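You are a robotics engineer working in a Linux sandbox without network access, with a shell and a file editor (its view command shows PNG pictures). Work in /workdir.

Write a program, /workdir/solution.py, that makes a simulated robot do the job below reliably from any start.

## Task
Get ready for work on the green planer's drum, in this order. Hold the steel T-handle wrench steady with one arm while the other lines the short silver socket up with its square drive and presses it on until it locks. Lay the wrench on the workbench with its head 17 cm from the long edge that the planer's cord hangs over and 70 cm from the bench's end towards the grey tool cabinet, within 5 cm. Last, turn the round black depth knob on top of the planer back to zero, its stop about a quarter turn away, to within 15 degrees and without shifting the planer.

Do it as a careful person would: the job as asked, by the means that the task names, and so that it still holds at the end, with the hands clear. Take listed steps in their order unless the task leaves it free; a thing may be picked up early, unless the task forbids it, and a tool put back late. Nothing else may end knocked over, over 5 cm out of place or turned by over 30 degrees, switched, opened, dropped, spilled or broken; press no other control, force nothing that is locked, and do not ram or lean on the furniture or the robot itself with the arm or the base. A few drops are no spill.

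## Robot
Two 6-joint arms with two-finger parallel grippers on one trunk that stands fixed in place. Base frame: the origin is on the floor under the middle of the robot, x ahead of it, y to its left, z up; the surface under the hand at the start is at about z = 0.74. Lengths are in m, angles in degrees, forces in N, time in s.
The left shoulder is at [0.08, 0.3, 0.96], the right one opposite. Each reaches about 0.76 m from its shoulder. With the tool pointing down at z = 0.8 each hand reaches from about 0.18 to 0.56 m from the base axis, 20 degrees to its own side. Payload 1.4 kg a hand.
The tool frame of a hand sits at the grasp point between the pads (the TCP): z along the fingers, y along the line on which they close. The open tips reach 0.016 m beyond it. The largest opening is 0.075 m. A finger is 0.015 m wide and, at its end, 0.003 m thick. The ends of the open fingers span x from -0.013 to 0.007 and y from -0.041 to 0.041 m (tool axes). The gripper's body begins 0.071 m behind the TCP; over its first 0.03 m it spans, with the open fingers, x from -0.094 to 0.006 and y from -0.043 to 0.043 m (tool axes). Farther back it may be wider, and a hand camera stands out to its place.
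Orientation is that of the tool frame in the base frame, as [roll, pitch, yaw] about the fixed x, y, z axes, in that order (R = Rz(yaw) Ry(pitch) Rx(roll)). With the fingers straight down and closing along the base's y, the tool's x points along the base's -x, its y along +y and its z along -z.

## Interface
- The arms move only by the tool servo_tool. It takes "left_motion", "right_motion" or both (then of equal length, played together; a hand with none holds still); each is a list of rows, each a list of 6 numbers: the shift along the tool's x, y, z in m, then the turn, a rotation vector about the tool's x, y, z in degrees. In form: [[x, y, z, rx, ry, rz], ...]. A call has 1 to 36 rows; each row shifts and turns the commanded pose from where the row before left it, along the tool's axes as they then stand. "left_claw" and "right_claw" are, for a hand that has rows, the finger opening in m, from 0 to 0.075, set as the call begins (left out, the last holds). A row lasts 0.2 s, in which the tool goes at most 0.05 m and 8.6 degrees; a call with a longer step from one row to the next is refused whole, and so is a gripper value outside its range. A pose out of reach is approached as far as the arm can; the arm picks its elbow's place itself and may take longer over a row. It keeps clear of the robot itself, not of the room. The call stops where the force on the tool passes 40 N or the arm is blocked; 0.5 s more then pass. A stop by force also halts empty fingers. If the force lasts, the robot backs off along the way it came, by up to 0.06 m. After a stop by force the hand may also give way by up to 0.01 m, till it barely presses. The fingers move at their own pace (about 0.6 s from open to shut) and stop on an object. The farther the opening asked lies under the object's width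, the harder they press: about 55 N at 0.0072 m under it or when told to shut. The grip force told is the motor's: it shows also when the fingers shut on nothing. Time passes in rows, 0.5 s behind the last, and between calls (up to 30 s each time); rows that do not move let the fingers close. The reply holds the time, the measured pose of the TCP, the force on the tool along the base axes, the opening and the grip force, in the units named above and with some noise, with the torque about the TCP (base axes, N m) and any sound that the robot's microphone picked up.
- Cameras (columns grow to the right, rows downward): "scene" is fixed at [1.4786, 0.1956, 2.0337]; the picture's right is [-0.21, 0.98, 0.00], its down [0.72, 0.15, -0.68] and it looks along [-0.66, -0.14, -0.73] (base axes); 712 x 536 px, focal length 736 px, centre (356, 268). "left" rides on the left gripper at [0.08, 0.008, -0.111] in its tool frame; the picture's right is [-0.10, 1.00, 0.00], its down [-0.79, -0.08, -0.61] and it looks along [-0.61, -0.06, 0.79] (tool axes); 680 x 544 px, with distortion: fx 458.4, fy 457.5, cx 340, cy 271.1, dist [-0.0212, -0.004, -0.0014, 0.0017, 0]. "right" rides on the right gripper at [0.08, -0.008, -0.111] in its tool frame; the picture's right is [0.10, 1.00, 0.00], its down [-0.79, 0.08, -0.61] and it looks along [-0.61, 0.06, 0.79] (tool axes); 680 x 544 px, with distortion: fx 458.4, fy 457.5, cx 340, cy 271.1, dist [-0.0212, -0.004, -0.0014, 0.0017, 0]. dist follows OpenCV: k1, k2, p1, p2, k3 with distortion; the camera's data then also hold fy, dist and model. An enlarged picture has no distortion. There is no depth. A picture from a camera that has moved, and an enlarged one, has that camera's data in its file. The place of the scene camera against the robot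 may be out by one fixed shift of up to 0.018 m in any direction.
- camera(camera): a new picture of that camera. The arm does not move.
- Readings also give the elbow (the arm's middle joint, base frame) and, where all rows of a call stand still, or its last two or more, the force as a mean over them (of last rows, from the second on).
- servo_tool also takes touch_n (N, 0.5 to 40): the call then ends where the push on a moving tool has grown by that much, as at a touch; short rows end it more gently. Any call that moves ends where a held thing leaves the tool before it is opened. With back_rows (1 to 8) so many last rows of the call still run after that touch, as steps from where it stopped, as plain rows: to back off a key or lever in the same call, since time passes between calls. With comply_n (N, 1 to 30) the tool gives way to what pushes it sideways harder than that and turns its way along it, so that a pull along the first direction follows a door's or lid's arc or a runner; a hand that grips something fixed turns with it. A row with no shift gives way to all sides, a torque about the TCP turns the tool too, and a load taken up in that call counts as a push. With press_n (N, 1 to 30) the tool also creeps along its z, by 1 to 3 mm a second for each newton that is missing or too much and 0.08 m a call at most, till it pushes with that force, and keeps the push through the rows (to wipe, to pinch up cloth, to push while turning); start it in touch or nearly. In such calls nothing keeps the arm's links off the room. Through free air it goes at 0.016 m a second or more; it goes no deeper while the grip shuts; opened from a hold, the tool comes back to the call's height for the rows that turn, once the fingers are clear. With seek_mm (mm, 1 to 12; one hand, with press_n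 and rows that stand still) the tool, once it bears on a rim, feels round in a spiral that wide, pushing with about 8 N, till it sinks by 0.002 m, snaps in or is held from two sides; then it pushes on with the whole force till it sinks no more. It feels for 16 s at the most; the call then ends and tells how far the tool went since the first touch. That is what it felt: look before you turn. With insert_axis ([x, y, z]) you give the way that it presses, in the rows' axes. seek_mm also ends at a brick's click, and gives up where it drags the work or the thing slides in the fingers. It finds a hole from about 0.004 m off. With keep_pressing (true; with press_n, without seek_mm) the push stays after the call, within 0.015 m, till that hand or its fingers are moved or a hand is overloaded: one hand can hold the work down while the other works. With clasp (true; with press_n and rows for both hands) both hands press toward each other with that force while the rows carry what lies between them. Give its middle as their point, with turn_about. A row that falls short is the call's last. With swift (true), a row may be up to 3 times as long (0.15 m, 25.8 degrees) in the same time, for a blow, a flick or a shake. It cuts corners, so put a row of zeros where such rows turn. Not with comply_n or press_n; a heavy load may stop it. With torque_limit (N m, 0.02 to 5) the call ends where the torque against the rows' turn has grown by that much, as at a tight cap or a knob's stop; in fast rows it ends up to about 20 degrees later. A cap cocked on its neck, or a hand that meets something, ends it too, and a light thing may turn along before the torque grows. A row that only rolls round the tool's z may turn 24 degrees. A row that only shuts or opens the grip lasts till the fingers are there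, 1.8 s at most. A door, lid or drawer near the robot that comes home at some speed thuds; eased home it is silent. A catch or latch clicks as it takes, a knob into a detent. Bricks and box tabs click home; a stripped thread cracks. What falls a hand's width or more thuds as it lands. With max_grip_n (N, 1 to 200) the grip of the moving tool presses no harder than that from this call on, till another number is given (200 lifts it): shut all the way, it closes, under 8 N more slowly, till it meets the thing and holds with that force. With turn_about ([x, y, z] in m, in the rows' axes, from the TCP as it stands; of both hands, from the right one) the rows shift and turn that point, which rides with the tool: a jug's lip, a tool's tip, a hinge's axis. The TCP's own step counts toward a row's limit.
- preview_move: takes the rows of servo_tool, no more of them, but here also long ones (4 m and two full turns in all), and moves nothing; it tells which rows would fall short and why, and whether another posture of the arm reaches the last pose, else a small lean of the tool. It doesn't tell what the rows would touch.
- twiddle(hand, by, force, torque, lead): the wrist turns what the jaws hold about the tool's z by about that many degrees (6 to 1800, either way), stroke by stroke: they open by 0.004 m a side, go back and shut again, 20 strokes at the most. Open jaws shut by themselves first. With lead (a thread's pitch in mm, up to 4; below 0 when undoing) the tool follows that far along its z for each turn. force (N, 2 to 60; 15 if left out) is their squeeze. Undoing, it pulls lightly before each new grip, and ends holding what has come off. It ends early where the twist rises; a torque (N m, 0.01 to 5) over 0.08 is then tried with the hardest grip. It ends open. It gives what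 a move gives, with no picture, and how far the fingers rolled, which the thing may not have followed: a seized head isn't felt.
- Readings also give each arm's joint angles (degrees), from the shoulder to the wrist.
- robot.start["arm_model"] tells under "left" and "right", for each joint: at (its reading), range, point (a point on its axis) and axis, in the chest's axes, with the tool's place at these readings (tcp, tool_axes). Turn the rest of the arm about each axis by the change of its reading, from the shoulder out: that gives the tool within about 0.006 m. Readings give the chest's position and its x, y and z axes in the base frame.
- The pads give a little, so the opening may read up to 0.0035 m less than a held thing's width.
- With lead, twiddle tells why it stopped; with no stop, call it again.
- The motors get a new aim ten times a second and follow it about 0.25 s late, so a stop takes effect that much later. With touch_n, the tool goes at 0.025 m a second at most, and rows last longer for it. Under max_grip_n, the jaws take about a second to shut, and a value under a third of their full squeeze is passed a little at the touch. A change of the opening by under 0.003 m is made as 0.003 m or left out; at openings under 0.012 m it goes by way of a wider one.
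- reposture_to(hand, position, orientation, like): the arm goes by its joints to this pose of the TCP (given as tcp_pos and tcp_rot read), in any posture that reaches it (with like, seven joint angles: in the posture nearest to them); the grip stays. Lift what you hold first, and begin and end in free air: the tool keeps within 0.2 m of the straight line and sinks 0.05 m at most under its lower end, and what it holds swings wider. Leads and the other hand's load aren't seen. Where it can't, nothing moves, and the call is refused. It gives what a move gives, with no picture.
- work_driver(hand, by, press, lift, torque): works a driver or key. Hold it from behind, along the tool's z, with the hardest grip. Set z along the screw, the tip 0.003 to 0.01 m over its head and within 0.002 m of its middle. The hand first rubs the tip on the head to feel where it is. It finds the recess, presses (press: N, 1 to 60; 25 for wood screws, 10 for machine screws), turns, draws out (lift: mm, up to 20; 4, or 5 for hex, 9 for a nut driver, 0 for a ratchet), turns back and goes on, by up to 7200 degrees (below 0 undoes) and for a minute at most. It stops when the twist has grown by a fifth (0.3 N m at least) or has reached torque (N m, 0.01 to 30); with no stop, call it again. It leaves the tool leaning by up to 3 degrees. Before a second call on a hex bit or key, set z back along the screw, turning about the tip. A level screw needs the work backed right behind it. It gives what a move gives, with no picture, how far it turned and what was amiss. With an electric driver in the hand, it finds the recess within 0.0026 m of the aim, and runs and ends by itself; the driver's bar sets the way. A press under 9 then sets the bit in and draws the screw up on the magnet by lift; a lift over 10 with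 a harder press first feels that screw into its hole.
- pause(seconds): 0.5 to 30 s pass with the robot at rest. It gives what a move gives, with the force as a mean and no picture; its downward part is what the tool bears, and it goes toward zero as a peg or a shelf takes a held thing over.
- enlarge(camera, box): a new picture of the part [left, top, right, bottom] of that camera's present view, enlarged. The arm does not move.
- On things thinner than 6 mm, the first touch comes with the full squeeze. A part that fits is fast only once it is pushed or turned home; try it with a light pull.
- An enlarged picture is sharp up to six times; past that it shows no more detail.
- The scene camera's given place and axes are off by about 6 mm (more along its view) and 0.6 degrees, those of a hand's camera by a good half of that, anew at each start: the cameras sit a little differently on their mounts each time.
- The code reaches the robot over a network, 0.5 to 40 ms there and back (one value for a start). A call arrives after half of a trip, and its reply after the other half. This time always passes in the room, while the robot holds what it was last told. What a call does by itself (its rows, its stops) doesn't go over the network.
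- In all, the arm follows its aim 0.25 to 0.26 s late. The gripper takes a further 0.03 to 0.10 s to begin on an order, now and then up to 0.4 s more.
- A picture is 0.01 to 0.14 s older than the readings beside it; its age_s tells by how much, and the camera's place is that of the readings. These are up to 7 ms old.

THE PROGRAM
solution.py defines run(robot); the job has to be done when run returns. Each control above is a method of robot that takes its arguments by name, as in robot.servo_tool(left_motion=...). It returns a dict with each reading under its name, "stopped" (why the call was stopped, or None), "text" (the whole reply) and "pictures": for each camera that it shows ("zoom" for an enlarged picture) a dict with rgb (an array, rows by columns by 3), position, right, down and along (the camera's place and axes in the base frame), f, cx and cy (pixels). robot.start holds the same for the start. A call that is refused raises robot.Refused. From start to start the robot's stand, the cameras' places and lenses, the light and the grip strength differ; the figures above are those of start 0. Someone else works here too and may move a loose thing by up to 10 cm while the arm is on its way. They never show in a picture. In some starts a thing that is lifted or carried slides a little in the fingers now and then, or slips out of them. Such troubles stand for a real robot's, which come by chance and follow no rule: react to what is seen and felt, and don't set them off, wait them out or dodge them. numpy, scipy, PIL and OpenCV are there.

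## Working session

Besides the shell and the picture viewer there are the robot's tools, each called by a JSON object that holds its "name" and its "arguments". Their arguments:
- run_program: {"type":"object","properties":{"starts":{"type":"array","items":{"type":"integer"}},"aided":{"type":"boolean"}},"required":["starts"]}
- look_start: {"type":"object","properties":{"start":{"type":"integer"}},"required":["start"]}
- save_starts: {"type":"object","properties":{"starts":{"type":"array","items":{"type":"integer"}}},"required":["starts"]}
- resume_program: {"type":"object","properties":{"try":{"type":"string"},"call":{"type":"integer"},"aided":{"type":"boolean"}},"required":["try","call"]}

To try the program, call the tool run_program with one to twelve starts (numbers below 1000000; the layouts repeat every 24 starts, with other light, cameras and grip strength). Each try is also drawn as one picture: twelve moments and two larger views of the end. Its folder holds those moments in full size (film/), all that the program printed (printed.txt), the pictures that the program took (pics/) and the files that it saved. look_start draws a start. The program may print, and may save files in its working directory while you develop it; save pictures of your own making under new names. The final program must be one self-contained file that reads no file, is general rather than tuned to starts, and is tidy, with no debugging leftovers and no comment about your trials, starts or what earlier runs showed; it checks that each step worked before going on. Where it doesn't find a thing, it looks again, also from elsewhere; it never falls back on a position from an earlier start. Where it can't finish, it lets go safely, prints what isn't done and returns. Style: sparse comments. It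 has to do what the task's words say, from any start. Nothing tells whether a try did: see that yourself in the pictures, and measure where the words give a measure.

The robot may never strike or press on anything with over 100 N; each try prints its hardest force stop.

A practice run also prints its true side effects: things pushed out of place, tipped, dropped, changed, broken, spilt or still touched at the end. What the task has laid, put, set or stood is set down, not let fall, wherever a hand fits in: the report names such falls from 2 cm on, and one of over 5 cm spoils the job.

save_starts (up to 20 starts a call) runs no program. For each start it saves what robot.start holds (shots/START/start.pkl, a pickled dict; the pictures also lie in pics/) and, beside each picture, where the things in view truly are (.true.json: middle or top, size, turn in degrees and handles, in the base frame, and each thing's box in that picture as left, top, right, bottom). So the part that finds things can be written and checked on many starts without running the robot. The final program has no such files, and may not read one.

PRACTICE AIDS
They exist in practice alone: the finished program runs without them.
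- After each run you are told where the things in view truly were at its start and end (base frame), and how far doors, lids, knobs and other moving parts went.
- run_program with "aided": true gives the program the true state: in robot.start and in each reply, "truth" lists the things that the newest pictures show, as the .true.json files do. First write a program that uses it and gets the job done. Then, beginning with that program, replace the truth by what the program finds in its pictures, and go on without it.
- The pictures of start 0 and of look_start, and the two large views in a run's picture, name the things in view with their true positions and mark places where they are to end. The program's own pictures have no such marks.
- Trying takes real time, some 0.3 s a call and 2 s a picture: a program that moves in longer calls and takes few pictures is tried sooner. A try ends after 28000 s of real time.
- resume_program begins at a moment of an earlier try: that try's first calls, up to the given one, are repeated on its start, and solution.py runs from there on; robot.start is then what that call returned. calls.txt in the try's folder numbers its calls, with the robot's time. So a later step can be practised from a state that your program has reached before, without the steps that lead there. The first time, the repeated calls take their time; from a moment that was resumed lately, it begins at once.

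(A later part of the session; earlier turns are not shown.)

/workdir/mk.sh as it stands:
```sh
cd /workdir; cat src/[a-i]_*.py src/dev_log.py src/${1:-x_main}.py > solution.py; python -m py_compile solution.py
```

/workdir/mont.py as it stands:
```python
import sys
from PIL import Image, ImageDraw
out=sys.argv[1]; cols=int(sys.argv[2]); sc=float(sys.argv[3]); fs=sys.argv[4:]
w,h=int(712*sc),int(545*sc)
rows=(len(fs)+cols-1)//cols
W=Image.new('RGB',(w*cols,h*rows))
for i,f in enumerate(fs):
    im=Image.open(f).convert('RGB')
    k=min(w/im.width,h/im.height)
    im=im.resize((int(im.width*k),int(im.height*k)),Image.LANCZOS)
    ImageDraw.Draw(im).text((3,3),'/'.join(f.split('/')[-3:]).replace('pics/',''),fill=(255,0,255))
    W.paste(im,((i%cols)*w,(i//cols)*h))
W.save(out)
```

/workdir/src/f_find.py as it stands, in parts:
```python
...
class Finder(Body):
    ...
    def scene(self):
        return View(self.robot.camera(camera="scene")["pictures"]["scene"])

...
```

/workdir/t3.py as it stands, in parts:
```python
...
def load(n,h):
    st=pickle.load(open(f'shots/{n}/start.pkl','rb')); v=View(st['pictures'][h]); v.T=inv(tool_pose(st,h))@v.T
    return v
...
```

{"name": "run_program", "arguments": {"starts": [300,301,302,303,304,305,306,307,308,309,310,311]}}

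```text
start 300: the program ran to its end; ended at 275 s after 123 calls; force stops 0; side effects: none; picture: runs/044_start300/film.png
truly, at the start (base frame, m): sliding t-handle middle [0.493, -0.107, 0.781], turned -45.0 degrees; workbench middle top [0.5, 0.08, 0.74], turned -90.0 degrees; planer depth knob middle [0.583, 0.272, 0.814], turned to 90.0 degrees (shut 0.0, open 240.0); ten millimetre socket middle [0.42, -0.25, 0.762], turned -90.0 degrees; try square middle [0.331, 0.434, 0.744], turned 48.0 degrees; planer front shoe middle [0.583, 0.278, 0.744], slid to 0.0007 (shut 0.0, open 0.002); t-handle bar middle [0.493, -0.104, 0.788], slid to -0.0 (shut 0.115, open -0.111); electric planer middle [0.575, 0.408, 0.813], turned -89.0 degrees; steel parts dish middle [0.5, -0.1, 0.761], turned -90.0 degrees; wax tin lid middle [0.5, -0.6, 0.767], turned -90.0 degrees; wax tin middle [0.5, -0.6, 0.755], turned -90.0 degrees; clamp bolt middle [0.648, 0.099, 0.745], turned -64.0 degrees
truly, at the end (base frame, m): sliding t-handle middle [0.375, 0.027, 0.751], turned -2.0 degrees; workbench middle top [0.5, 0.08, 0.74], turned -90.0 degrees; planer depth knob middle [0.583, 0.272, 0.814], turned to 0.0 degrees (shut 0.0, open 240.0); try square middle [0.333, 0.435, 0.744], turned 48.0 degrees; electric planer middle [0.575, 0.408, 0.813], turned -89.0 degrees; planer front shoe middle [0.583, 0.278, 0.744], slid to 0.0 (shut 0.0, open 0.002); steel parts dish middle [0.5, -0.1, 0.761], turned -90.0 degrees; ten millimetre socket middle [0.376, 0.057, 0.751], turned -2.0 degrees; t-handle bar middle [0.371, 0.02, 0.751], slid to -0.001 (shut 0.115, open -0.111); wax tin lid middle [0.5, -0.6, 0.767], turned -90.0 degrees; wax tin middle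 [0.5, -0.6, 0.755], turned -90.0 degrees; clamp bolt middle [0.648, 0.099, 0.745], turned -64.0 degrees
truly, parts that move: planer depth knob turns from 0 (shut) to 240 (open) degrees: 90 at the start, -0 to 90 on the way, 0 at the end; planer front shoe slides from 0 (shut) to 2 (open) mm: 0.7 at the start, 0 to 0.7 on the way, 0 at the end; t-handle bar slides from 115 (shut) to -111 (open) mm: -0 at the start, -1 to -0 on the way, -1 at the end; planer trigger slides from 0 (shut) to 7 (open) mm: -0 at the start, -0 to -0 on the way, -0 at the end; planer drum turns from 0 (shut) to 360 (open) degrees: 3 at the start, 3 to 3.3 on the way, 3.3 at the end

start 301: the program ran to its end; ended at 266 s after 121 calls; force stops 0; side effects: none; picture: runs/044_start301/film.png
truly, at the start (base frame, m): sliding t-handle middle [0.493, -0.107, 0.781], turned -45.0 degrees; workbench middle top [0.5, 0.08, 0.74], turned -90.0 degrees; planer depth knob middle [0.583, 0.272, 0.814], turned to 90.0 degrees (shut 0.0, open 240.0); ten millimetre socket middle [0.42, -0.25, 0.762], turned -90.0 degrees; try square middle [0.331, 0.434, 0.744], turned 48.0 degrees; planer front shoe middle [0.583, 0.278, 0.744], slid to 0.0007 (shut 0.0, open 0.002); t-handle bar middle [0.493, -0.104, 0.788], slid to -0.0 (shut 0.115, open -0.111); electric planer middle [0.575, 0.408, 0.813], turned -89.0 degrees; steel parts dish middle [0.5, -0.1, 0.761], turned -90.0 degrees; wax tin lid middle [0.5, -0.6, 0.767], turned -90.0 degrees; wax tin middle [0.5, -0.6, 0.755], turned -90.0 degrees; clamp bolt middle [0.648, 0.099, 0.745], turned -64.0 degrees
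truly, at the end (base frame, m): sliding t-handle middle [0.369, 0.018, 0.751], turned -4.0 degrees; workbench middle top [0.5, 0.08, 0.74], turned -90.0 degrees; planer depth knob middle [0.584, 0.272, 0.814], turned to 0.0 degrees (shut 0.0, open 240.0); try square middle [0.333, 0.435, 0.744], turned 48.0 degrees; electric planer middle [0.575, 0.408, 0.813], turned -89.0 degrees; planer front shoe middle [0.584, 0.277, 0.744], slid to 0.0 (shut 0.0, open 0.002); steel parts dish middle [0.5, -0.1, 0.761], turned -90.0 degrees; ten millimetre socket middle [0.371, 0.048, 0.751], turned -4.0 degrees; t-handle bar middle [0.366, 0.011, 0.751], slid to -0.0007 (shut 0.115, open -0.111); wax tin lid middle [0.5, -0.6, 0.767], turned -90.0 degrees; wax tin middle [0.5, -0.6, 0.755], turned -90.0 degrees; clamp bolt middle [0.648, 0.099, 0.745], turned -64.0 degrees
truly, parts that move: planer depth knob turns from 0 (shut) to 240 (open) degrees: 90 at the start, -0 to 90 on the way, 0 at the end; planer front shoe slides from 0 (shut) to 2 (open) mm: 0.7 at the start, 0 to 0.7 on the way, 0 at the end; t-handle bar slides from 115 (shut) to -111 (open) mm: -0 at the start, -0.8 to -0 on the way, -0.7 at the end; planer drum turns from 0 (shut) to 360 (open) degrees: 2.9 at the start, 2.9 to 3.3 on the way, 3.3 at the end

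start 302: the program ran to its end; ended at 269 s after 123 calls; force stops 0; side effects: none; picture: runs/044_start302/film.png
truly, at the start (base frame, m): sliding t-handle middle [0.493, -0.107, 0.781], turned -45.0 degrees; workbench middle top [0.5, 0.08, 0.74], turned -90.0 degrees; planer depth knob middle [0.583, 0.272, 0.814], turned to 90.0 degrees (shut 0.0, open 240.0); ten millimetre socket middle [0.42, -0.25, 0.762], turned -90.0 degrees; try square middle [0.331, 0.434, 0.744], turned 48.0 degrees; planer front shoe middle [0.583, 0.278, 0.744], slid to 0.0007 (shut 0.0, open 0.002); t-handle bar middle [0.493, -0.104, 0.788], slid to -0.0 (shut 0.115, open -0.111); electric planer middle [0.575, 0.408, 0.813], turned -89.0 degrees; steel parts dish middle [0.5, -0.1, 0.761], turned -90.0 degrees; wax tin lid middle [0.5, -0.6, 0.767], turned -90.0 degrees; wax tin middle [0.5, -0.6, 0.755], turned -90.0 degrees; clamp bolt middle [0.648, 0.099, 0.745], turned -64.0 degrees
truly, at the end (base frame, m): sliding t-handle middle [0.374, 0.037, 0.751], turned -4.0 degrees; workbench middle top [0.5, 0.08, 0.74], turned -90.0 degrees; planer depth knob middle [0.583, 0.272, 0.814], turned to 0.1 degrees (shut 0.0, open 240.0); try square middle [0.333, 0.435, 0.744], turned 48.0 degrees; electric planer middle [0.575, 0.408, 0.813], turned -89.0 degrees; planer front shoe middle [0.583, 0.278, 0.744], slid to 0.0 (shut 0.0, open 0.002); ten millimetre socket middle [0.376, 0.067, 0.751], turned -4.0 degrees; steel parts dish middle [0.5, -0.1, 0.761], turned -90.0 degrees; t-handle bar middle [0.371, 0.03, 0.751], slid to 0.0 (shut 0.115, open -0.111); wax tin lid middle [0.5, -0.6, 0.767], turned -90.0 degrees; wax tin middle [0.5,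 -0.6, 0.755], turned -90.0 degrees; clamp bolt middle [0.648, 0.099, 0.745], turned -64.0 degrees
truly, parts that move: planer depth knob turns from 0 (shut) to 240 (open) degrees: 90 at the start, -0 to 90 on the way, 0.1 at the end; planer front shoe slides from 0 (shut) to 2 (open) mm: 0.7 at the start, 0 to 0.7 on the way, 0 at the end; t-handle bar slides from 115 (shut) to -111 (open) mm: -0 at the start, -0.2 to -0 on the way, 0 at the end; planer drum turns from 0 (shut) to 360 (open) degrees: 2.9 at the start, 2.9 to 3.3 on the way, 3.3 at the end

start 303: the program ran to its end; ended at 283 s after 131 calls; force stops 0; side effects: none; picture: runs/044_start303/film.png
truly, at the start (base frame, m): sliding t-handle middle [0.493, -0.107, 0.781], turned -45.0 degrees; workbench middle top [0.5, 0.08, 0.74], turned -90.0 degrees; planer depth knob middle [0.583, 0.272, 0.814], turned to 90.0 degrees (shut 0.0, open 240.0); ten millimetre socket middle [0.42, -0.25, 0.762], turned -90.0 degrees; try square middle [0.331, 0.434, 0.744], turned 48.0 degrees; planer front shoe middle [0.583, 0.278, 0.744], slid to 0.0007 (shut 0.0, open 0.002); electric planer middle [0.575, 0.408, 0.813], turned -89.0 degrees; t-handle bar middle [0.493, -0.104, 0.788], slid to -0.0 (shut 0.115, open -0.111); steel parts dish middle [0.5, -0.1, 0.761], turned -90.0 degrees; wax tin lid middle [0.5, -0.6, 0.767], turned -90.0 degrees; wax tin middle [0.5, -0.6, 0.755], turned -90.0 degrees; clamp bolt middle [0.648, 0.099, 0.745], turned -64.0 degrees
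truly, at the end (base frame, m): sliding t-handle middle [0.368, 0.025, 0.751], turned -3.0 degrees; workbench middle top [0.5, 0.08, 0.74], turned -90.0 degrees; planer depth knob middle [0.583, 0.272, 0.814], turned to 0.0 degrees (shut 0.0, open 240.0); try square middle [0.333, 0.435, 0.744], turned 48.0 degrees; planer drum middle [0.582, 0.34, 0.765], turned to 3.6 degrees (shut 0.0, open 360.0); electric planer middle [0.575, 0.408, 0.813], turned -89.0 degrees; planer front shoe middle [0.583, 0.278, 0.744], slid to 0.0 (shut 0.0, open 0.002); steel parts dish middle [0.5, -0.1, 0.761], turned -90.0 degrees; ten millimetre socket middle [0.37, 0.055, 0.751], turned 174.0 degrees; t-handle bar middle [0.365, 0.018, 0.751], slid to -0.0003 (shut 0.115, open -0.111); wax tin lid middle [0.5, -0.6, 0.767], turned -90.0 degrees; wax tin middle [0.5, -0.6, 0.755], turned -90.0 degrees; clamp bolt middle [0.648, 0.099, 0.745], turned -64.0 degrees
truly, parts that move: planer depth knob turns from 0 (shut) to 240 (open) degrees: 90 at the start, -0 to 90 on the way, 0 at the end; planer front shoe slides from 0 (shut) to 2 (open) mm: 0.7 at the start, 0 to 0.7 on the way, 0 at the end; t-handle bar slides from 115 (shut) to -111 (open) mm: -0 at the start, -0.3 to -0 on the way, -0.3 at the end; planer drum turns from 0 (shut) to 360 (open) degrees: 3 at the start, 3 to 3.6 on the way, 3.6 at the end

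start 304: the program ran to its end; ended at 293 s after 135 calls; force stops 0; side effects: none; picture: runs/044_start304/film.png
truly, at the start (base frame, m): sliding t-handle middle [0.493, -0.107, 0.781], turned -45.0 degrees; workbench middle top [0.5, 0.08, 0.74], turned -90.0 degrees; planer depth knob middle [0.583, 0.272, 0.814], turned to 90.0 degrees (shut 0.0, open 240.0); ten millimetre socket middle [0.42, -0.25, 0.762], turned -90.0 degrees; try square middle [0.331, 0.434, 0.744], turned 48.0 degrees; planer front shoe middle [0.583, 0.278, 0.744], slid to 0.0007 (shut 0.0, open 0.002); t-handle bar middle [0.493, -0.104, 0.788], slid to -0.0 (shut 0.115, open -0.111); electric planer middle [0.575, 0.408, 0.813], turned -89.0 degrees; steel parts dish middle [0.5, -0.1, 0.761], turned -90.0 degrees; wax tin lid middle [0.5, -0.6, 0.767], turned -90.0 degrees; wax tin middle [0.5, -0.6, 0.755], turned -90.0 degrees; clamp bolt middle [0.648, 0.099, 0.745], turned -64.0 degrees
truly, at the end (base frame, m): sliding t-handle middle [0.363, 0.022, 0.751], turned -3.0 degrees; workbench middle top [0.5, 0.08, 0.74], turned -90.0 degrees; planer depth knob middle [0.583, 0.272, 0.814], turned to 0.0 degrees (shut 0.0, open 240.0); try square middle [0.333, 0.435, 0.744], turned 48.0 degrees; electric planer middle [0.575, 0.408, 0.813], turned -89.0 degrees; planer front shoe middle [0.583, 0.278, 0.744], slid to 0.0 (shut 0.0, open 0.002); steel parts dish middle [0.5, -0.1, 0.761], turned -90.0 degrees; ten millimetre socket middle [0.364, 0.052, 0.751], turned 177.0 degrees; t-handle bar middle [0.361, 0.015, 0.751], slid to 0.0001 (shut 0.115, open -0.111); wax tin lid middle [0.5, -0.6, 0.767], turned -90.0 degrees; wax tin middle [0.5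, -0.6, 0.755], turned -90.0 degrees; clamp bolt middle [0.648, 0.099, 0.745], turned -64.0 degrees
truly, parts that move: planer depth knob turns from 0 (shut) to 240 (open) degrees: 90 at the start, -0 to 90 on the way, 0 at the end; planer front shoe slides from 0 (shut) to 2 (open) mm: 0.7 at the start, 0 to 0.7 on the way, 0 at the end; t-handle bar slides from 115 (shut) to -111 (open) mm: -0 at the start, -0 to 0.1 on the way, 0.1 at the end

start 305: the program ran to its end; ended at 279 s after 128 calls; force stops 0; side effects: none; picture: runs/044_start305/film.png
truly, at the start (base frame, m): sliding t-handle middle [0.493, -0.107, 0.781], turned -45.0 degrees; workbench middle top [0.5, 0.08, 0.74], turned -90.0 degrees; planer depth knob middle [0.583, 0.272, 0.814], turned to 90.0 degrees (shut 0.0, open 240.0); ten millimetre socket middle [0.42, -0.25, 0.762], turned -90.0 degrees; try square middle [0.331, 0.434, 0.744], turned 48.0 degrees; planer front shoe middle [0.583, 0.278, 0.744], slid to 0.0007 (shut 0.0, open 0.002); electric planer middle [0.575, 0.408, 0.813], turned -89.0 degrees; t-handle bar middle [0.493, -0.104, 0.788], slid to -0.0 (shut 0.115, open -0.111); steel parts dish middle [0.5, -0.1, 0.761], turned -90.0 degrees; wax tin lid middle [0.5, -0.6, 0.767], turned -90.0 degrees; wax tin middle [0.5, -0.6, 0.755], turned -90.0 degrees; clamp bolt middle [0.648, 0.099, 0.745], turned -64.0 degrees
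truly, at the end (base frame, m): sliding t-handle middle [0.367, 0.026, 0.751], turned -5.0 degrees; workbench middle top [0.5, 0.08, 0.74], turned -90.0 degrees; planer depth knob middle [0.583, 0.272, 0.814], turned to 0.0 degrees (shut 0.0, open 240.0); try square middle [0.333, 0.435, 0.744], turned 48.0 degrees; electric planer middle [0.575, 0.408, 0.813], turned -89.0 degrees; planer front shoe middle [0.583, 0.278, 0.744], slid to 0.0 (shut 0.0, open 0.002); steel parts dish middle [0.5, -0.1, 0.761], turned -90.0 degrees; ten millimetre socket middle [0.369, 0.056, 0.751], turned -5.0 degrees; t-handle bar middle [0.364, 0.019, 0.751], slid to 0.0002 (shut 0.115, open -0.111); wax tin lid middle [0.5, -0.6, 0.767], turned -90.0 degrees; wax tin middle [0.5, -0.6, 0.755], turned -90.0 degrees; clamp bolt middle [0.648, 0.099, 0.745], turned -64.0 degrees
truly, parts that move: planer depth knob turns from 0 (shut) to 240 (open) degrees: 90 at the start, -0 to 90 on the way, 0 at the end; planer front shoe slides from 0 (shut) to 2 (open) mm: 0.7 at the start, 0 to 0.7 on the way, 0 at the end; t-handle bar slides from 115 (shut) to -111 (open) mm: -0 at the start, -0 to 0.2 on the way, 0.2 at the end; planer drum turns from 0 (shut) to 360 (open) degrees: 3 at the start, 3 to 3.4 on the way, 3.4 at the end

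start 306: the program ran to its end; ended at 276 s after 125 calls; force stops 0; side effects: none; picture: runs/044_start306/film.png
truly, at the start (base frame, m): sliding t-handle middle [0.493, -0.107, 0.781], turned -45.0 degrees; workbench middle top [0.5, 0.08, 0.74], turned -90.0 degrees; planer depth knob middle [0.583, 0.272, 0.814], turned to 90.0 degrees (shut 0.0, open 240.0); ten millimetre socket middle [0.42, -0.25, 0.762], turned -90.0 degrees; try square middle [0.331, 0.434, 0.744], turned 48.0 degrees; t-handle bar middle [0.493, -0.104, 0.788], slid to -0.0 (shut 0.115, open -0.111); planer front shoe middle [0.583, 0.278, 0.744], slid to 0.0007 (shut 0.0, open 0.002); electric planer middle [0.575, 0.408, 0.813], turned -89.0 degrees; steel parts dish middle [0.5, -0.1, 0.761], turned -90.0 degrees; wax tin lid middle [0.5, -0.6, 0.767], turned -90.0 degrees; wax tin middle [0.5, -0.6, 0.755], turned -90.0 degrees; clamp bolt middle [0.648, 0.099, 0.745], turned -64.0 degrees
truly, at the end (base frame, m): sliding t-handle middle [0.371, 0.024, 0.751], turned -3.0 degrees; workbench middle top [0.5, 0.08, 0.74], turned -90.0 degrees; planer depth knob middle [0.583, 0.272, 0.814], turned to 0.0 degrees (shut 0.0, open 240.0); try square middle [0.333, 0.435, 0.744], turned 48.0 degrees; electric planer middle [0.575, 0.408, 0.813], turned -89.0 degrees; planer front shoe middle [0.583, 0.278, 0.744], slid to 0.0 (shut 0.0, open 0.002); steel parts dish middle [0.5, -0.1, 0.761], turned -90.0 degrees; ten millimetre socket middle [0.372, 0.055, 0.751], turned -3.0 degrees; t-handle bar middle [0.367, 0.018, 0.751], slid to -0.0009 (shut 0.115, open -0.111); wax tin lid middle [0.5, -0.6, 0.767], turned -90.0 degrees; wax tin middle [0.5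, -0.6, 0.755], turned -90.0 degrees; clamp bolt middle [0.648, 0.099, 0.745], turned -64.0 degrees
truly, parts that move: planer depth knob turns from 0 (shut) to 240 (open) degrees: 90 at the start, -0 to 90 on the way, 0 at the end; t-handle bar slides from 115 (shut) to -111 (open) mm: -0 at the start, -0.9 to -0 on the way, -0.9 at the end; planer front shoe slides from 0 (shut) to 2 (open) mm: 0.7 at the start, 0 to 0.7 on the way, 0 at the end; planer trigger slides from 0 (shut) to 7 (open) mm: -0 at the start, -0 to -0 on the way, -0 at the end; planer drum turns from 0 (shut) to 360 (open) degrees: 3.3 at the start, 3.3 to 3.4 on the way, 3.4 at the end

start 307: the program ran to its end; ended at 336 s after 148 calls; force stops 0; side effects: none; picture: runs/044_start307/film.png
truly, at the start (base frame, m): sliding t-handle middle [0.493, -0.107, 0.781], turned -45.0 degrees; workbench middle top [0.5, 0.08, 0.74], turned -90.0 degrees; planer depth knob middle [0.583, 0.272, 0.814], turned to 90.0 degrees (shut 0.0, open 240.0); ten millimetre socket middle [0.42, -0.25, 0.762], turned -90.0 degrees; try square middle [0.331, 0.434, 0.744], turned 48.0 degrees; planer front shoe middle [0.583, 0.278, 0.744], slid to 0.0007 (shut 0.0, open 0.002); electric planer middle [0.575, 0.408, 0.813], turned -89.0 degrees; t-handle bar middle [0.493, -0.104, 0.788], slid to -0.0 (shut 0.115, open -0.111); steel parts dish middle [0.5, -0.1, 0.761], turned -90.0 degrees; wax tin lid middle [0.5, -0.6, 0.767], turned -90.0 degrees; wax tin middle [0.5, -0.6, 0.755], turned -90.0 degrees; clamp bolt middle [0.648, 0.099, 0.745], turned -64.0 degrees
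truly, at the end (base frame, m): sliding t-handle middle [0.373, 0.035, 0.751], turned -5.0 degrees; workbench middle top [0.5, 0.08, 0.74], turned -90.0 degrees; planer depth knob middle [0.584, 0.272, 0.814], turned to 0.0 degrees (shut 0.0, open 240.0); try square middle [0.333, 0.436, 0.744], turned 48.0 degrees; electric planer middle [0.575, 0.408, 0.813], turned -89.0 degrees; planer front shoe middle [0.584, 0.277, 0.744], slid to 0.0 (shut 0.0, open 0.002); ten millimetre socket middle [0.376, 0.065, 0.751], turned -5.0 degrees; steel parts dish middle [0.5, -0.1, 0.761], turned -90.0 degrees; t-handle bar middle [0.37, 0.029, 0.751], slid to -0.0002 (shut 0.115, open -0.111); wax tin lid middle [0.5, -0.6, 0.767], turned -90.0 degrees; wax tin middle [0.5, -0.6, 0.755], turned -90.0 degrees; clamp bolt middle [0.648, 0.099, 0.745], turned -64.0 degrees
truly, parts that move: planer depth knob turns from 0 (shut) to 240 (open) degrees: 90 at the start, -0 to 90 on the way, 0 at the end; planer front shoe slides from 0 (shut) to 2 (open) mm: 0.7 at the start, 0 to 0.7 on the way, 0 at the end; t-handle bar slides from 115 (shut) to -111 (open) mm: -0 at the start, -0.2 to -0 on the way, -0.2 at the end; planer drum turns from 0 (shut) to 360 (open) degrees: 3.4 at the start, 3.4 to 3.8 on the way, 3.8 at the end
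While laying the wrench in its place: the hand's camera does not see what it is to take

start 308: the program ran to its end; ended at 270 s after 123 calls; force stops 0; side effects: none; picture: runs/044_start308/film.png
truly, at the start (base frame, m): sliding t-handle middle [0.493, -0.107, 0.781], turned -45.0 degrees; workbench middle top [0.5, 0.08, 0.74], turned -90.0 degrees; planer depth knob middle [0.583, 0.272, 0.814], turned to 90.0 degrees (shut 0.0, open 240.0); ten millimetre socket middle [0.42, -0.25, 0.762], turned -90.0 degrees; try square middle [0.331, 0.434, 0.744], turned 48.0 degrees; planer front shoe middle [0.583, 0.278, 0.744], slid to 0.0007 (shut 0.0, open 0.002); electric planer middle [0.575, 0.408, 0.813], turned -89.0 degrees; t-handle bar middle [0.493, -0.104, 0.788], slid to -0.0 (shut 0.115, open -0.111); steel parts dish middle [0.5, -0.1, 0.761], turned -90.0 degrees; wax tin lid middle [0.5, -0.6, 0.767], turned -90.0 degrees; wax tin middle [0.5, -0.6, 0.755], turned -90.0 degrees; clamp bolt middle [0.648, 0.099, 0.745], turned -64.0 degrees
truly, at the end (base frame, m): sliding t-handle middle [0.369, 0.024, 0.751], turned -10.0 degrees; workbench middle top [0.5, 0.08, 0.74], turned -90.0 degrees; planer depth knob middle [0.584, 0.272, 0.814], turned to 0.0 degrees (shut 0.0, open 240.0); try square middle [0.333, 0.435, 0.744], turned 48.0 degrees; electric planer middle [0.575, 0.408, 0.813], turned -89.0 degrees; planer front shoe middle [0.583, 0.278, 0.744], slid to 0.0 (shut 0.0, open 0.002); steel parts dish middle [0.5, -0.1, 0.761], turned -90.0 degrees; ten millimetre socket middle [0.374, 0.054, 0.751], turned -9.0 degrees; t-handle bar middle [0.366, 0.018, 0.751], slid to 0.0003 (shut 0.115, open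 -0.111); wax tin lid middle [0.5, -0.6, 0.767], turned -90.0 degrees; wax tin middle [0.5, -0.6, 0.755], turned -90.0 degrees; clamp bolt middle [0.648, 0.099, 0.745], turned -64.0 degrees
truly, parts that move: planer depth knob turns from 0 (shut) to 240 (open) degrees: 90 at the start, -0 to 90 on the way, 0 at the end; planer front shoe slides from 0 (shut) to 2 (open) mm: 0.7 at the start, 0 to 0.7 on the way, 0 at the end; t-handle bar slides from 115 (shut) to -111 (open) mm: -0 at the start, -0 to 0.4 on the way, 0.3 at the end; planer drum turns from 0 (shut) to 360 (open) degrees: 2.9 at the start, 2.9 to 3.3 on the way, 3.3 at the end

start 309: the program ran to its end; ended at 273 s after 126 calls; force stops 0; side effects: none; picture: runs/044_start309/film.png
truly, at the start (base frame, m): sliding t-handle middle [0.493, -0.107, 0.781], turned -45.0 degrees; workbench middle top [0.5, 0.08, 0.74], turned -90.0 degrees; planer depth knob middle [0.583, 0.272, 0.814], turned to 90.0 degrees (shut 0.0, open 240.0); ten millimetre socket middle [0.42, -0.25, 0.762], turned -90.0 degrees; try square middle [0.331, 0.434, 0.744], turned 48.0 degrees; planer front shoe middle [0.583, 0.278, 0.744], slid to 0.0007 (shut 0.0, open 0.002); t-handle bar middle [0.493, -0.104, 0.788], slid to -0.0 (shut 0.115, open -0.111); electric planer middle [0.575, 0.408, 0.813], turned -89.0 degrees; steel parts dish middle [0.5, -0.1, 0.761], turned -90.0 degrees; wax tin lid middle [0.5, -0.6, 0.767], turned -90.0 degrees; wax tin middle [0.5, -0.6, 0.755], turned -90.0 degrees; clamp bolt middle [0.648, 0.099, 0.745], turned -64.0 degrees
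truly, at the end (base frame, m): sliding t-handle middle [0.369, 0.038, 0.751], turned -8.0 degrees; workbench middle top [0.5, 0.08, 0.74], turned -90.0 degrees; planer depth knob middle [0.583, 0.272, 0.814], turned to 0.0 degrees (shut 0.0, open 240.0); try square middle [0.333, 0.435, 0.744], turned 48.0 degrees; electric planer middle [0.575, 0.408, 0.813], turned -89.0 degrees; planer front shoe middle [0.583, 0.278, 0.744], slid to 0.0 (shut 0.0, open 0.002); ten millimetre socket middle [0.374, 0.068, 0.751], turned -8.0 degrees; steel parts dish middle [0.5, -0.1, 0.761], turned -90.0 degrees; t-handle bar middle [0.365, 0.032, 0.751], slid to -0.0015 (shut 0.115, open -0.111); wax tin lid middle [0.5, -0.6, 0.767], turned -90.0 degrees; wax tin middle [0.5, -0.6, 0.755], turned -90.0 degrees; clamp bolt middle [0.648, 0.099, 0.745], turned -64.0 degrees
truly, parts that move: planer depth knob turns from 0 (shut) to 240 (open) degrees: 90 at the start, -0 to 90 on the way, 0 at the end; planer front shoe slides from 0 (shut) to 2 (open) mm: 0.7 at the start, 0 to 0.7 on the way, 0 at the end; t-handle bar slides from 115 (shut) to -111 (open) mm: -0 at the start, -1.5 to -0 on the way, -1.5 at the end; planer drum turns from 0 (shut) to 360 (open) degrees: 3 at the start, 3 to 3.3 on the way, 3.3 at the end

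start 310: the program ran to its end; ended at 273 s after 125 calls; force stops 0; side effects: none; picture: runs/044_start310/film.png
truly, at the start (base frame, m): sliding t-handle middle [0.493, -0.107, 0.781], turned -45.0 degrees; workbench middle top [0.5, 0.08, 0.74], turned -90.0 degrees; planer depth knob middle [0.583, 0.272, 0.814], turned to 90.0 degrees (shut 0.0, open 240.0); ten millimetre socket middle [0.42, -0.25, 0.762], turned -90.0 degrees; try square middle [0.331, 0.434, 0.744], turned 48.0 degrees; planer front shoe middle [0.583, 0.278, 0.744], slid to 0.0007 (shut 0.0, open 0.002); t-handle bar middle [0.493, -0.104, 0.788], slid to -0.0 (shut 0.115, open -0.111); electric planer middle [0.575, 0.408, 0.813], turned -89.0 degrees; steel parts dish middle [0.5, -0.1, 0.761], turned -90.0 degrees; wax tin lid middle [0.5, -0.6, 0.767], turned -90.0 degrees; wax tin middle [0.5, -0.6, 0.755], turned -90.0 degrees; clamp bolt middle [0.648, 0.099, 0.745], turned -64.0 degrees
truly, at the end (base frame, m): sliding t-handle middle [0.368, 0.021, 0.751], turned -3.0 degrees; workbench middle top [0.5, 0.08, 0.74], turned -90.0 degrees; planer depth knob middle [0.583, 0.272, 0.814], turned to 0.0 degrees (shut 0.0, open 240.0); try square middle [0.333, 0.435, 0.744], turned 48.0 degrees; electric planer middle [0.575, 0.408, 0.813], turned -89.0 degrees; planer front shoe middle [0.583, 0.278, 0.744], slid to 0.0 (shut 0.0, open 0.002); steel parts dish middle [0.5, -0.1, 0.761], turned -90.0 degrees; ten millimetre socket middle [0.369, 0.051, 0.751], turned -3.0 degrees; t-handle bar middle [0.364, 0.015, 0.751], slid to -0.0007 (shut 0.115, open -0.111); wax tin lid middle [0.5, -0.6, 0.767], turned -90.0 degrees; wax tin middle [0.5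, -0.6, 0.755], turned -90.0 degrees; clamp bolt middle [0.648, 0.099, 0.745], turned -64.0 degrees
truly, parts that move: planer depth knob turns from 0 (shut) to 240 (open) degrees: 90 at the start, -0 to 90 on the way, 0 at the end; planer front shoe slides from 0 (shut) to 2 (open) mm: 0.7 at the start, 0 to 0.7 on the way, 0 at the end; t-handle bar slides from 115 (shut) to -111 (open) mm: -0 at the start, -0.7 to -0 on the way, -0.7 at the end

start 311: the program ran to its end; ended at 355 s after 139 calls; force stops 0; side effects: none; picture: runs/044_start311/film.png
truly, at the start (base frame, m): sliding t-handle middle [0.493, -0.107, 0.781], turned -45.0 degrees; workbench middle top [0.5, 0.08, 0.74], turned -90.0 degrees; planer depth knob middle [0.583, 0.272, 0.814], turned to 90.0 degrees (shut 0.0, open 240.0); ten millimetre socket middle [0.42, -0.25, 0.762], turned -90.0 degrees; try square middle [0.331, 0.434, 0.744], turned 48.0 degrees; planer front shoe middle [0.583, 0.278, 0.744], slid to 0.0007 (shut 0.0, open 0.002); t-handle bar middle [0.493, -0.104, 0.788], slid to -0.0 (shut 0.115, open -0.111); electric planer middle [0.575, 0.408, 0.813], turned -89.0 degrees; steel parts dish middle [0.5, -0.1, 0.761], turned -90.0 degrees; wax tin lid middle [0.5, -0.6, 0.767], turned -90.0 degrees; wax tin middle [0.5, -0.6, 0.755], turned -90.0 degrees; clamp bolt middle [0.648, 0.099, 0.745], turned -64.0 degrees
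truly, at the end (base frame, m): sliding t-handle middle [0.368, 0.027, 0.751], turned -8.0 degrees; workbench middle top [0.5, 0.08, 0.74], turned -90.0 degrees; planer depth knob middle [0.584, 0.272, 0.814], turned to 0.0 degrees (shut 0.0, open 240.0); try square middle [0.333, 0.436, 0.744], turned 48.0 degrees; electric planer middle [0.575, 0.408, 0.813], turned -89.0 degrees; planer front shoe middle [0.583, 0.278, 0.744], slid to 0.0 (shut 0.0, open 0.002); steel parts dish middle [0.5, -0.1, 0.761], turned -90.0 degrees; ten millimetre socket middle [0.372, 0.057, 0.751], turned -7.0 degrees; t-handle bar middle [0.365, 0.02, 0.751], slid to 0.0003 (shut 0.115, open -0.111); wax tin lid middle [0.5, -0.6, 0.767], turned -90.0 degrees; wax tin middle [0.5, -0.6, 0.755], turned -90.0 degrees; clamp bolt middle [0.648, 0.099, 0.745], turned -64.0 degrees
truly, parts that move: planer depth knob turns from 0 (shut) to 240 (open) degrees: 90 at the start, -0 to 90 on the way, 0 at the end; planer front shoe slides from 0 (shut) to 2 (open) mm: 0.7 at the start, 0 to 0.7 on the way, 0 at the end; t-handle bar slides from 115 (shut) to -111 (open) mm: -0 at the start, -0 to 0.3 on the way, 0.3 at the end; planer drum turns from 0 (shut) to 360 (open) degrees: 3.6 at the start, 3.6 to 4 on the way, 4 at the end
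```

```bash
cd /workdir && export OMP_NUM_THREADS=1; python - <<'E'
import json,glob
out={}
for s in range(72):
    f=glob.glob(f'shots/{s}/pics/*scene.true.json')
    d=json.load(open(f[0]))
    items=d if isinstance(d,list) else d.get('things',d)
    t=[i for i in items if 'socket' in str(i.get('name',''))] if isinstance(items,list) else None
    out[s]=tuple(round(v,2) for v in (t[0].get('middle') or t[0].get('top'))[:2]) if t else None
for k in set(out.values()): print(k,[s for s in out if out[s]==k])
E
ls runs/044_start307 runs/044_start307/pics | head -80; cut -c1-110 runs/044_start307/calls.txt | sed -n 60,110p
```

```text
runs/044_start307:
calls.txt
film
film.png
pics
printed.txt
solution.py

runs/044_start307/pics:
000_left.json
000_left.png
000_right.json
000_right.png
000_scene.json
000_scene.png
001_scene.json
001_scene.png
002_zoom.json
002_zoom.png
006_zoom.json
006_zoom.png
008_zoom.json
008_zoom.png
024_scene.json
024_scene.png
026_zoom.json
026_zoom.png
029_zoom.json
029_zoom.png
031_zoom.json
031_zoom.png
038_scene.json
038_scene.png
039_zoom.json
039_zoom.png
042_zoom.json
042_zoom.png
045_zoom.json
045_zoom.png
057_zoom.json
057_zoom.png
060_zoom.json
060_zoom.png
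062_zoom.json
062_zoom.png
065_zoom.json
065_zoom.png
081_zoom.json
081_zoom.png
084_zoom.json
084_zoom.png
106_zoom.json
106_zoom.png
109_zoom.json
109_zoom.png
114_zoom.json
114_zoom.png
117_zoom.json
117_zoom.png
119_zoom.json
119_zoom.png
136_zoom.json
136_zoom.png
137_scene.json
137_scene.png
138_zoom.json
138_zoom.png
139_zoom.json
139_zoom.png
141_zoom.json
141_zoom.png
143_zoom.json
143_zoom.png
152_zoom.json
152_zoom.png
163_zoom.json
163_zoom.png
164_zoom.json
164_zoom.png
166_zoom.json
60 140.9 s servo_tool
61 143.1 s servo_tool
62 143.1 s enlarge
63 146.2 s servo_tool
64 146.2 s enlarge
65 148.9 s servo_tool
66 150.6 s servo_tool
67 152.2 s servo_tool
68 153.9 s servo_tool
69 156.2 s servo_tool
70 161.9 s servo_tool
71 165.5 s servo_tool
72 167.6 s servo_tool
73 169.5 s servo_tool
74 171.6 s servo_tool
75 173.3 s servo_tool
76 175.1 s servo_tool
77 176.8 s servo_tool
78 178.5 s servo_tool
79 180.2 s servo_tool
80 182.6 s servo_tool
81 186.3 s servo_tool
82 186.3 s enlarge
83 196.5 s servo_tool
84 196.5 s enlarge
85 199.3 s pause
86 201.0 s servo_tool
87 203.3 s servo_tool
88 206.7 s servo_tool
89 206.7 s enlarge
90 217.4 s servo_tool
91 217.5 s enlarge
92 221.8 s servo_tool
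93 221.8 s enlarge
94 224.9 s servo_tool
95 226.6 s servo_tool
96 228.4 s servo_tool
97 231.1 s servo_tool
98 233.4 s servo_tool
99 235.5 s servo_tool
100 237.5 s servo_tool
101 239.6 s servo_tool
102 241.3 s servo_tool
103 243.1 s servo_tool
104 244.6 s servo_tool
105 246.3 s servo_tool
106 248.6 s servo_tool
107 252.5 s servo_tool
108 252.5 s enlarge
109 259.4 s camera
110 259.4 s enlargeTraceback (most recent call last):
  File "<stdin>", line 8, in <module>
TypeError: 'NoneType' object is not subscriptable
```

```bash
cd /workdir && cut -c1-100 runs/044_start311/calls.txt | awk '{print}' | sed -n 1,140p | cut -c1-80
```

```text
1 1.3 s camera
2 1.7 s enlarge
3 4.8 s servo_tool
4 7.3 s servo_tool
5 7.3 s enlarge
6 10.8 s servo_tool
7 10.8 s enlarge
8 13.3 s servo_tool
9 15.2 s servo_tool
10 17.6 s servo_tool
11 21.5 s servo_tool
12 24.0 s servo_tool
13 26.0 s servo_tool
14 28.1 s servo_tool
15 29.8 s servo_tool
16 31.5 s servo_tool
17 33.2 s servo_tool
18 35.0 s servo_tool
19 37.3 s servo_tool
20 37.3 s camera
21 41.4 s servo_tool
22 41.4 s enlarge
23 46.0 s servo_tool
24 46.0 s enlarge
25 49.5 s servo_tool
26 49.5 s enlarge
27 51.7 s servo_tool
28 53.6 s servo_tool
29 55.3 s servo_tool
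30 57.7 s servo_tool
31 62.0 s servo_tool
32 62.0 s camera
33 62.2 s enlarge
34 72.7 s servo_tool
35 72.7 s enlarge
36 78.2 s servo_tool
37 78.2 s enlarge
38 80.6 s servo_tool
39 82.5 s servo_tool
40 85.0 s servo_tool
41 92.0 s servo_tool
42 93.9 s servo_tool
43 98.8 s servo_tool
44 100.8 s servo_tool
45 102.9 s servo_tool
46 102.9 s enlarge
47 107.4 s servo_tool
48 107.4 s enlarge
49 110.6 s servo_tool
50 110.6 s enlarge
51 116.7 s servo_tool
52 121.0 s servo_tool
53 123.1 s servo_tool
54 125.2 s servo_tool
55 127.0 s servo_tool
56 128.8 s servo_tool
57 130.5 s servo_tool
58 132.8 s servo_tool
59 138.3 s servo_tool
60 141.1 s servo_tool
61 143.2 s servo_tool
62 143.2 s enlarge
63 146.1 s servo_tool
64 146.1 s enlarge
65 148.9 s servo_tool
66 150.8 s servo_tool
67 152.5 s servo_tool
68 154.0 s servo_tool
69 155.7 s servo_tool
70 158.1 s servo_tool
71 163.8 s servo_tool
72 167.3 s servo_tool
73 169.4 s servo_tool
74 171.4 s servo_tool
75 173.5 s servo_tool
76 175.2 s servo_tool
77 176.9 s servo_tool
78 178.6 s servo_tool
79 180.3 s servo_tool
80 182.1 s servo_tool
81 183.8 s servo_tool
82 185.7 s servo_tool
83 187.6 s servo_tool
84 189.9 s servo_tool
85 193.7 s servo_tool
86 193.7 s enlarge
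87 200.4 s enlarge
88 206.2 s enlarge
89 212.1 s enlarge
90 219.5 s enlarge
91 224.9 s enlarge
92 231.7 s enlarge
93 239.4 s enlarge
94 246.9 s enlarge
95 255.4 s servo_tool
96 255.4 s enlarge
97 258.2 s servo_tool
98 258.2 s enlarge
99 261.3 s servo_tool
100 261.3 s enlarge
101 264.0 s servo_tool
102 264.0 s enlarge
103 267.4 s servo_tool
104 288.2 s camera
105 288.3 s enlarge
106 288.5 s enlarge
107 291.7 s servo_tool
108 291.7 s enlarge
109 294.4 s servo_tool
110 294.4 s enlarge
111 297.1 s servo_tool
112 299.6 s servo_tool
113 304.7 s servo_tool
114 306.6 s servo_tool
115 308.6 s servo_tool
116 312.3 s servo_tool
117 312.3 s enlarge
118 314.9 s servo_tool
119 317.2 s servo_tool
120 322.3 s servo_tool
121 324.1 s servo_tool
122 326.0 s servo_tool
123 328.3 s servo_tool
124 331.4 s servo_tool
125 331.4 s enlarge
126 331.8 s enlarge
127 335.0 s servo_tool
128 335.0 s enlarge
129 337.6 s servo_tool
130 337.6 s enlarge
131 340.2 s servo_tool
132 342.7 s servo_tool
133 345.8 s servo_tool
134 347.5 s servo_tool
135 349.4 s servo_tool
136 351.8 s servo_tool
137 354.9 s servo_tool
138 354.9 s enlarge
139 355.2 s enlarge
```

```bash
cd /workdir && export OMP_NUM_THREADS=1; ls shots/0 shots/0/pics; head -c 600 shots/0/pics/*scene.true.json; echo; ls runs/044_start311/pics | grep png | tr '\n' ' '; python mont.py view/a.png 3 0.62 runs/044_start307/pics/081_zoom.png runs/044_start307/pics/084_zoom.png runs/044_start307/pics/106_zoom.png runs/044_start307/pics/109_zoom.png runs/044_start307/pics/114_zoom.png runs/044_start307/pics/117_zoom.png
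```

```text
shots/0:
pics
start.pkl

shots/0/pics:
000_left.json
000_left.png
000_left.true.json
000_right.json
000_right.png
000_right.true.json
000_scene.json
000_scene.png
000_scene.true.json
{"time_s": 0.0, "things": [{"name": "sliding t-handle", "centre": [0.543, -0.157, 0.781], "size": [0.022, 0.022, 0.048], "yaw": -45.0, "tilt": 165, "foot_top_z": [0.756, 0.807], "box": [283, 318, 294, 335]}, {"name": "workbench middle", "top": [0.55, 0.03, 0.74], "size": [1.12, 0.48], "yaw": -90.0}, {"name": "planer depth knob", "centre": [0.633, 0.222, 0.814], "handles": [[0.633, 0.222, 0.826]], "moves": "turns", "axis": [0.0, 0.0, 1.0], "pivot": [0.633, 0.222, 0.8], "now": 90.0, "shut_open": [0.0, 240.0], "box": [448, 365, 473, 396]}, {"name": "ten millimetre socket", "centre": [0.47, -0.3, 
000_left.png 000_right.png 000_scene.png 001_scene.png 002_zoom.png 006_zoom.png 008_zoom.png 025_scene.png 027_zoom.png 030_zoom.png 032_zoom.png 040_scene.png 041_zoom.png 044_zoom.png 047_zoom.png 059_zoom.png 062_zoom.png 064_zoom.png 080_zoom.png 083_zoom.png 110_zoom.png 111_zoom.png 112_zoom.png 114_zoom.png 115_zoom.png 117_zoom.png 118_zoom.png 120_zoom.png 121_zoom.png 124_zoom.png 126_zoom.png 129_zoom.png 131_zoom.png 133_scene.png 134_zoom.png 135_zoom.png 137_zoom.png 139_zoom.png 147_zoom.png 156_zoom.png 157_zoom.png 159_zoom.png 161_zoom.png 170_zoom.png 171_zoom.png 
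```

View /workdir/view/a.png

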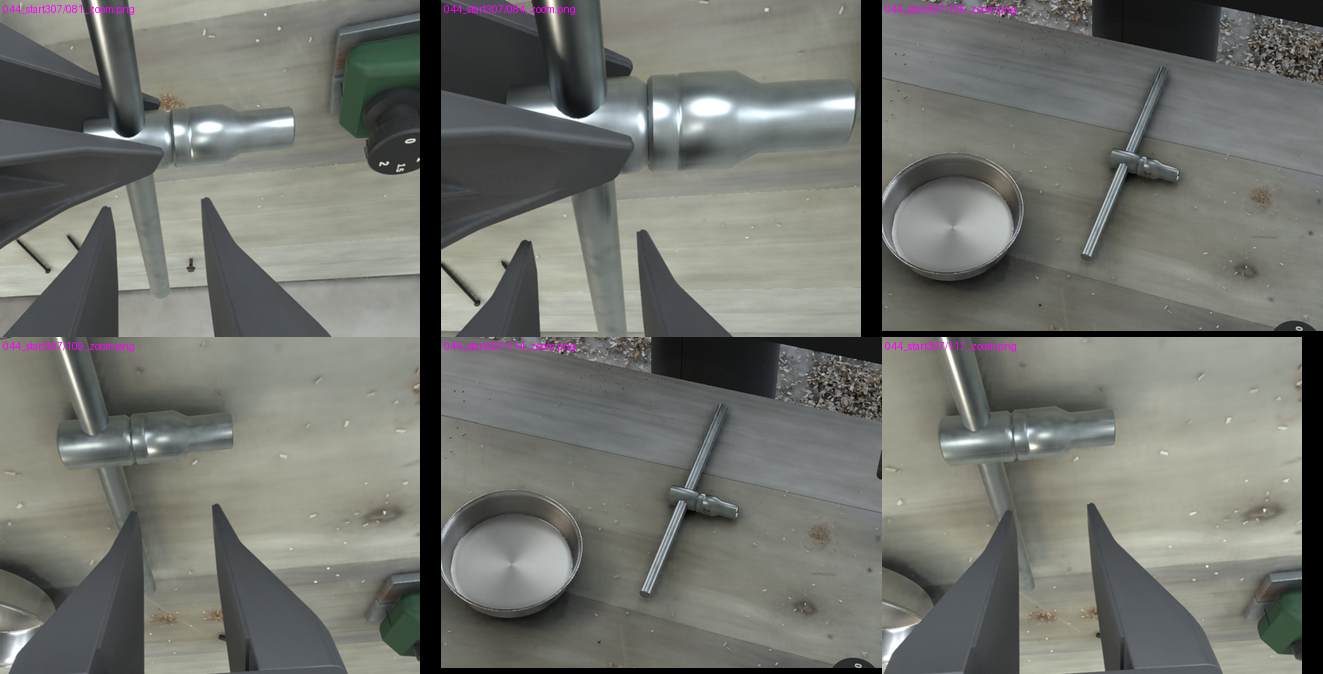

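```bash
cd /workdir && export OMP_NUM_THREADS=1; python - <<'E'
import json,glob
out={}
for s in range(72):
    d=json.load(open(glob.glob(f'shots/{s}/pics/*scene.true.json')[0]))['things']
    t=[i for i in d if 'workbench' in i['name']]
    out[s]=tuple(t[0]['top'][:2])
for k in set(out.values()): print(k,[s for s in out if out[s]==k])
E
sh mk.sh
```

```text
(0.55, 0.08) [1, 4, 7, 9, 25, 28, 31, 33, 49, 52, 55, 57]
(0.55, 0.03) [0, 3, 6, 24, 27, 30, 48, 51, 54]
(0.5, 0.08) [2, 5, 8, 10, 11, 12, 13, 14, 15, 16, 17, 18, 19, 20, 21, 22, 23, 26, 29, 32, 34, 35, 36, 37, 38, 39, 40, 41, 42, 43, 44, 45, 46, 47, 50, 53, 56, 58, 59, 60, 61, 62, 63, 64, 65, 66, 67, 68, 69, 70, 71]
```

{"name": "run_program", "arguments": {"starts": [307,311], "aided": true}}

```text
start 307: the program ran to its end; ended at 605 s after 213 calls; force stops 0; side effects: none; picture: runs/045_start307/film.png
truly, at the start (base frame, m): sliding t-handle middle [0.493, -0.107, 0.781], turned -45.0 degrees; workbench middle top [0.5, 0.08, 0.74], turned -90.0 degrees; planer depth knob middle [0.583, 0.272, 0.814], turned to 90.0 degrees (shut 0.0, open 240.0); ten millimetre socket middle [0.42, -0.25, 0.762], turned -90.0 degrees; try square middle [0.331, 0.434, 0.744], turned 48.0 degrees; planer front shoe middle [0.583, 0.278, 0.744], slid to 0.0007 (shut 0.0, open 0.002); electric planer middle [0.575, 0.408, 0.813], turned -89.0 degrees; t-handle bar middle [0.493, -0.104, 0.788], slid to -0.0 (shut 0.115, open -0.111); steel parts dish middle [0.5, -0.1, 0.761], turned -90.0 degrees; wax tin lid middle [0.5, -0.6, 0.767], turned -90.0 degrees; wax tin middle [0.5, -0.6, 0.755], turned -90.0 degrees; clamp bolt middle [0.648, 0.099, 0.745], turned -64.0 degrees
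truly, at the end (base frame, m): sliding t-handle middle [0.376, 0.034, 0.751], turned -5.0 degrees; workbench middle top [0.5, 0.08, 0.74], turned -90.0 degrees; planer depth knob middle [0.584, 0.271, 0.814], turned to 0.0 degrees (shut 0.0, open 240.0); try square middle [0.334, 0.436, 0.744], turned 48.0 degrees; electric planer middle [0.575, 0.408, 0.813], turned -89.0 degrees; planer front shoe middle [0.584, 0.277, 0.744], slid to 0.0 (shut 0.0, open 0.002); steel parts dish middle [0.5, -0.1, 0.761], turned -90.0 degrees; ten millimetre socket middle [0.379, 0.064, 0.751], turned -4.0 degrees; t-handle bar middle [0.373, 0.028, 0.751], slid to -0.0004 (shut 0.115, open -0.111); wax tin lid middle [0.5, -0.6, 0.767], turned -90.0 degrees; wax tin middle [0.5, -0.6, 0.755], turned -90.0 degrees; clamp bolt middle [0.648, 0.099, 0.745], turned -64.0 degrees
truly, parts that move: planer depth knob turns from 0 (shut) to 240 (open) degrees: 90 at the start, -0 to 90 on the way, 0 at the end; planer front shoe slides from 0 (shut) to 2 (open) mm: 0.7 at the start, 0 to 0.7 on the way, 0 at the end; t-handle bar slides from 115 (shut) to -111 (open) mm: -0 at the start, -0.4 to -0 on the way, -0.4 at the end; planer trigger slides from 0 (shut) to 7 (open) mm: -0 at the start, -0 to -0 on the way, -0 at the end; planer drum turns from 0 (shut) to 360 (open) degrees: 4.9 at the start, 4.9 to 5.2 on the way, 5.2 at the end
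While laying the wrench in its place: the hand's camera does not see what it is to take
While laying the wrench in its place: the hand's camera does not see what it is to take
While laying the wrench in its place: the hand's camera does not see what it is to take

start 311: the program ran to its end; ended at 350 s after 146 calls; force stops 0; side effects: none; picture: runs/045_start311/film.png
truly, at the start (base frame, m): sliding t-handle middle [0.493, -0.107, 0.781], turned -45.0 degrees; workbench middle top [0.5, 0.08, 0.74], turned -90.0 degrees; planer depth knob middle [0.583, 0.272, 0.814], turned to 90.0 degrees (shut 0.0, open 240.0); ten millimetre socket middle [0.42, -0.25, 0.762], turned -90.0 degrees; try square middle [0.331, 0.434, 0.744], turned 48.0 degrees; planer front shoe middle [0.583, 0.278, 0.744], slid to 0.0007 (shut 0.0, open 0.002); t-handle bar middle [0.493, -0.104, 0.788], slid to -0.0 (shut 0.115, open -0.111); electric planer middle [0.575, 0.408, 0.813], turned -89.0 degrees; steel parts dish middle [0.5, -0.1, 0.761], turned -90.0 degrees; wax tin lid middle [0.5, -0.6, 0.767], turned -90.0 degrees; wax tin middle [0.5, -0.6, 0.755], turned -90.0 degrees; clamp bolt middle [0.648, 0.099, 0.745], turned -64.0 degrees
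truly, at the end (base frame, m): sliding t-handle middle [0.368, 0.029, 0.751], turned -7.0 degrees; workbench middle top [0.5, 0.08, 0.74], turned -90.0 degrees; planer depth knob middle [0.583, 0.272, 0.814], turned to 0.0 degrees (shut 0.0, open 240.0); try square middle [0.333, 0.436, 0.744], turned 48.0 degrees; electric planer middle [0.575, 0.408, 0.813], turned -89.0 degrees; planer front shoe middle [0.583, 0.278, 0.744], slid to 0.0 (shut 0.0, open 0.002); steel parts dish middle [0.5, -0.1, 0.761], turned -90.0 degrees; ten millimetre socket middle [0.372, 0.059, 0.751], turned -7.0 degrees; t-handle bar middle [0.365, 0.022, 0.751], slid to -0.0004 (shut 0.115, open -0.111); wax tin lid middle [0.5, -0.6, 0.767], turned -90.0 degrees; wax tin middle [0.5, -0.6, 0.755], turned -90.0 degrees; clamp bolt middle [0.648, 0.099, 0.745], turned -64.0 degrees
truly, parts that move: planer depth knob turns from 0 (shut) to 240 (open) degrees: 90 at the start, -0 to 90 on the way, 0 at the end; planer front shoe slides from 0 (shut) to 2 (open) mm: 0.7 at the start, 0 to 0.7 on the way, 0 at the end; t-handle bar slides from 115 (shut) to -111 (open) mm: -0 at the start, -0.5 to -0 on the way, -0.4 at the end; planer drum turns from 0 (shut) to 360 (open) degrees: 3.5 at the start, 3.5 to 4 on the way, 4 at the end
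```

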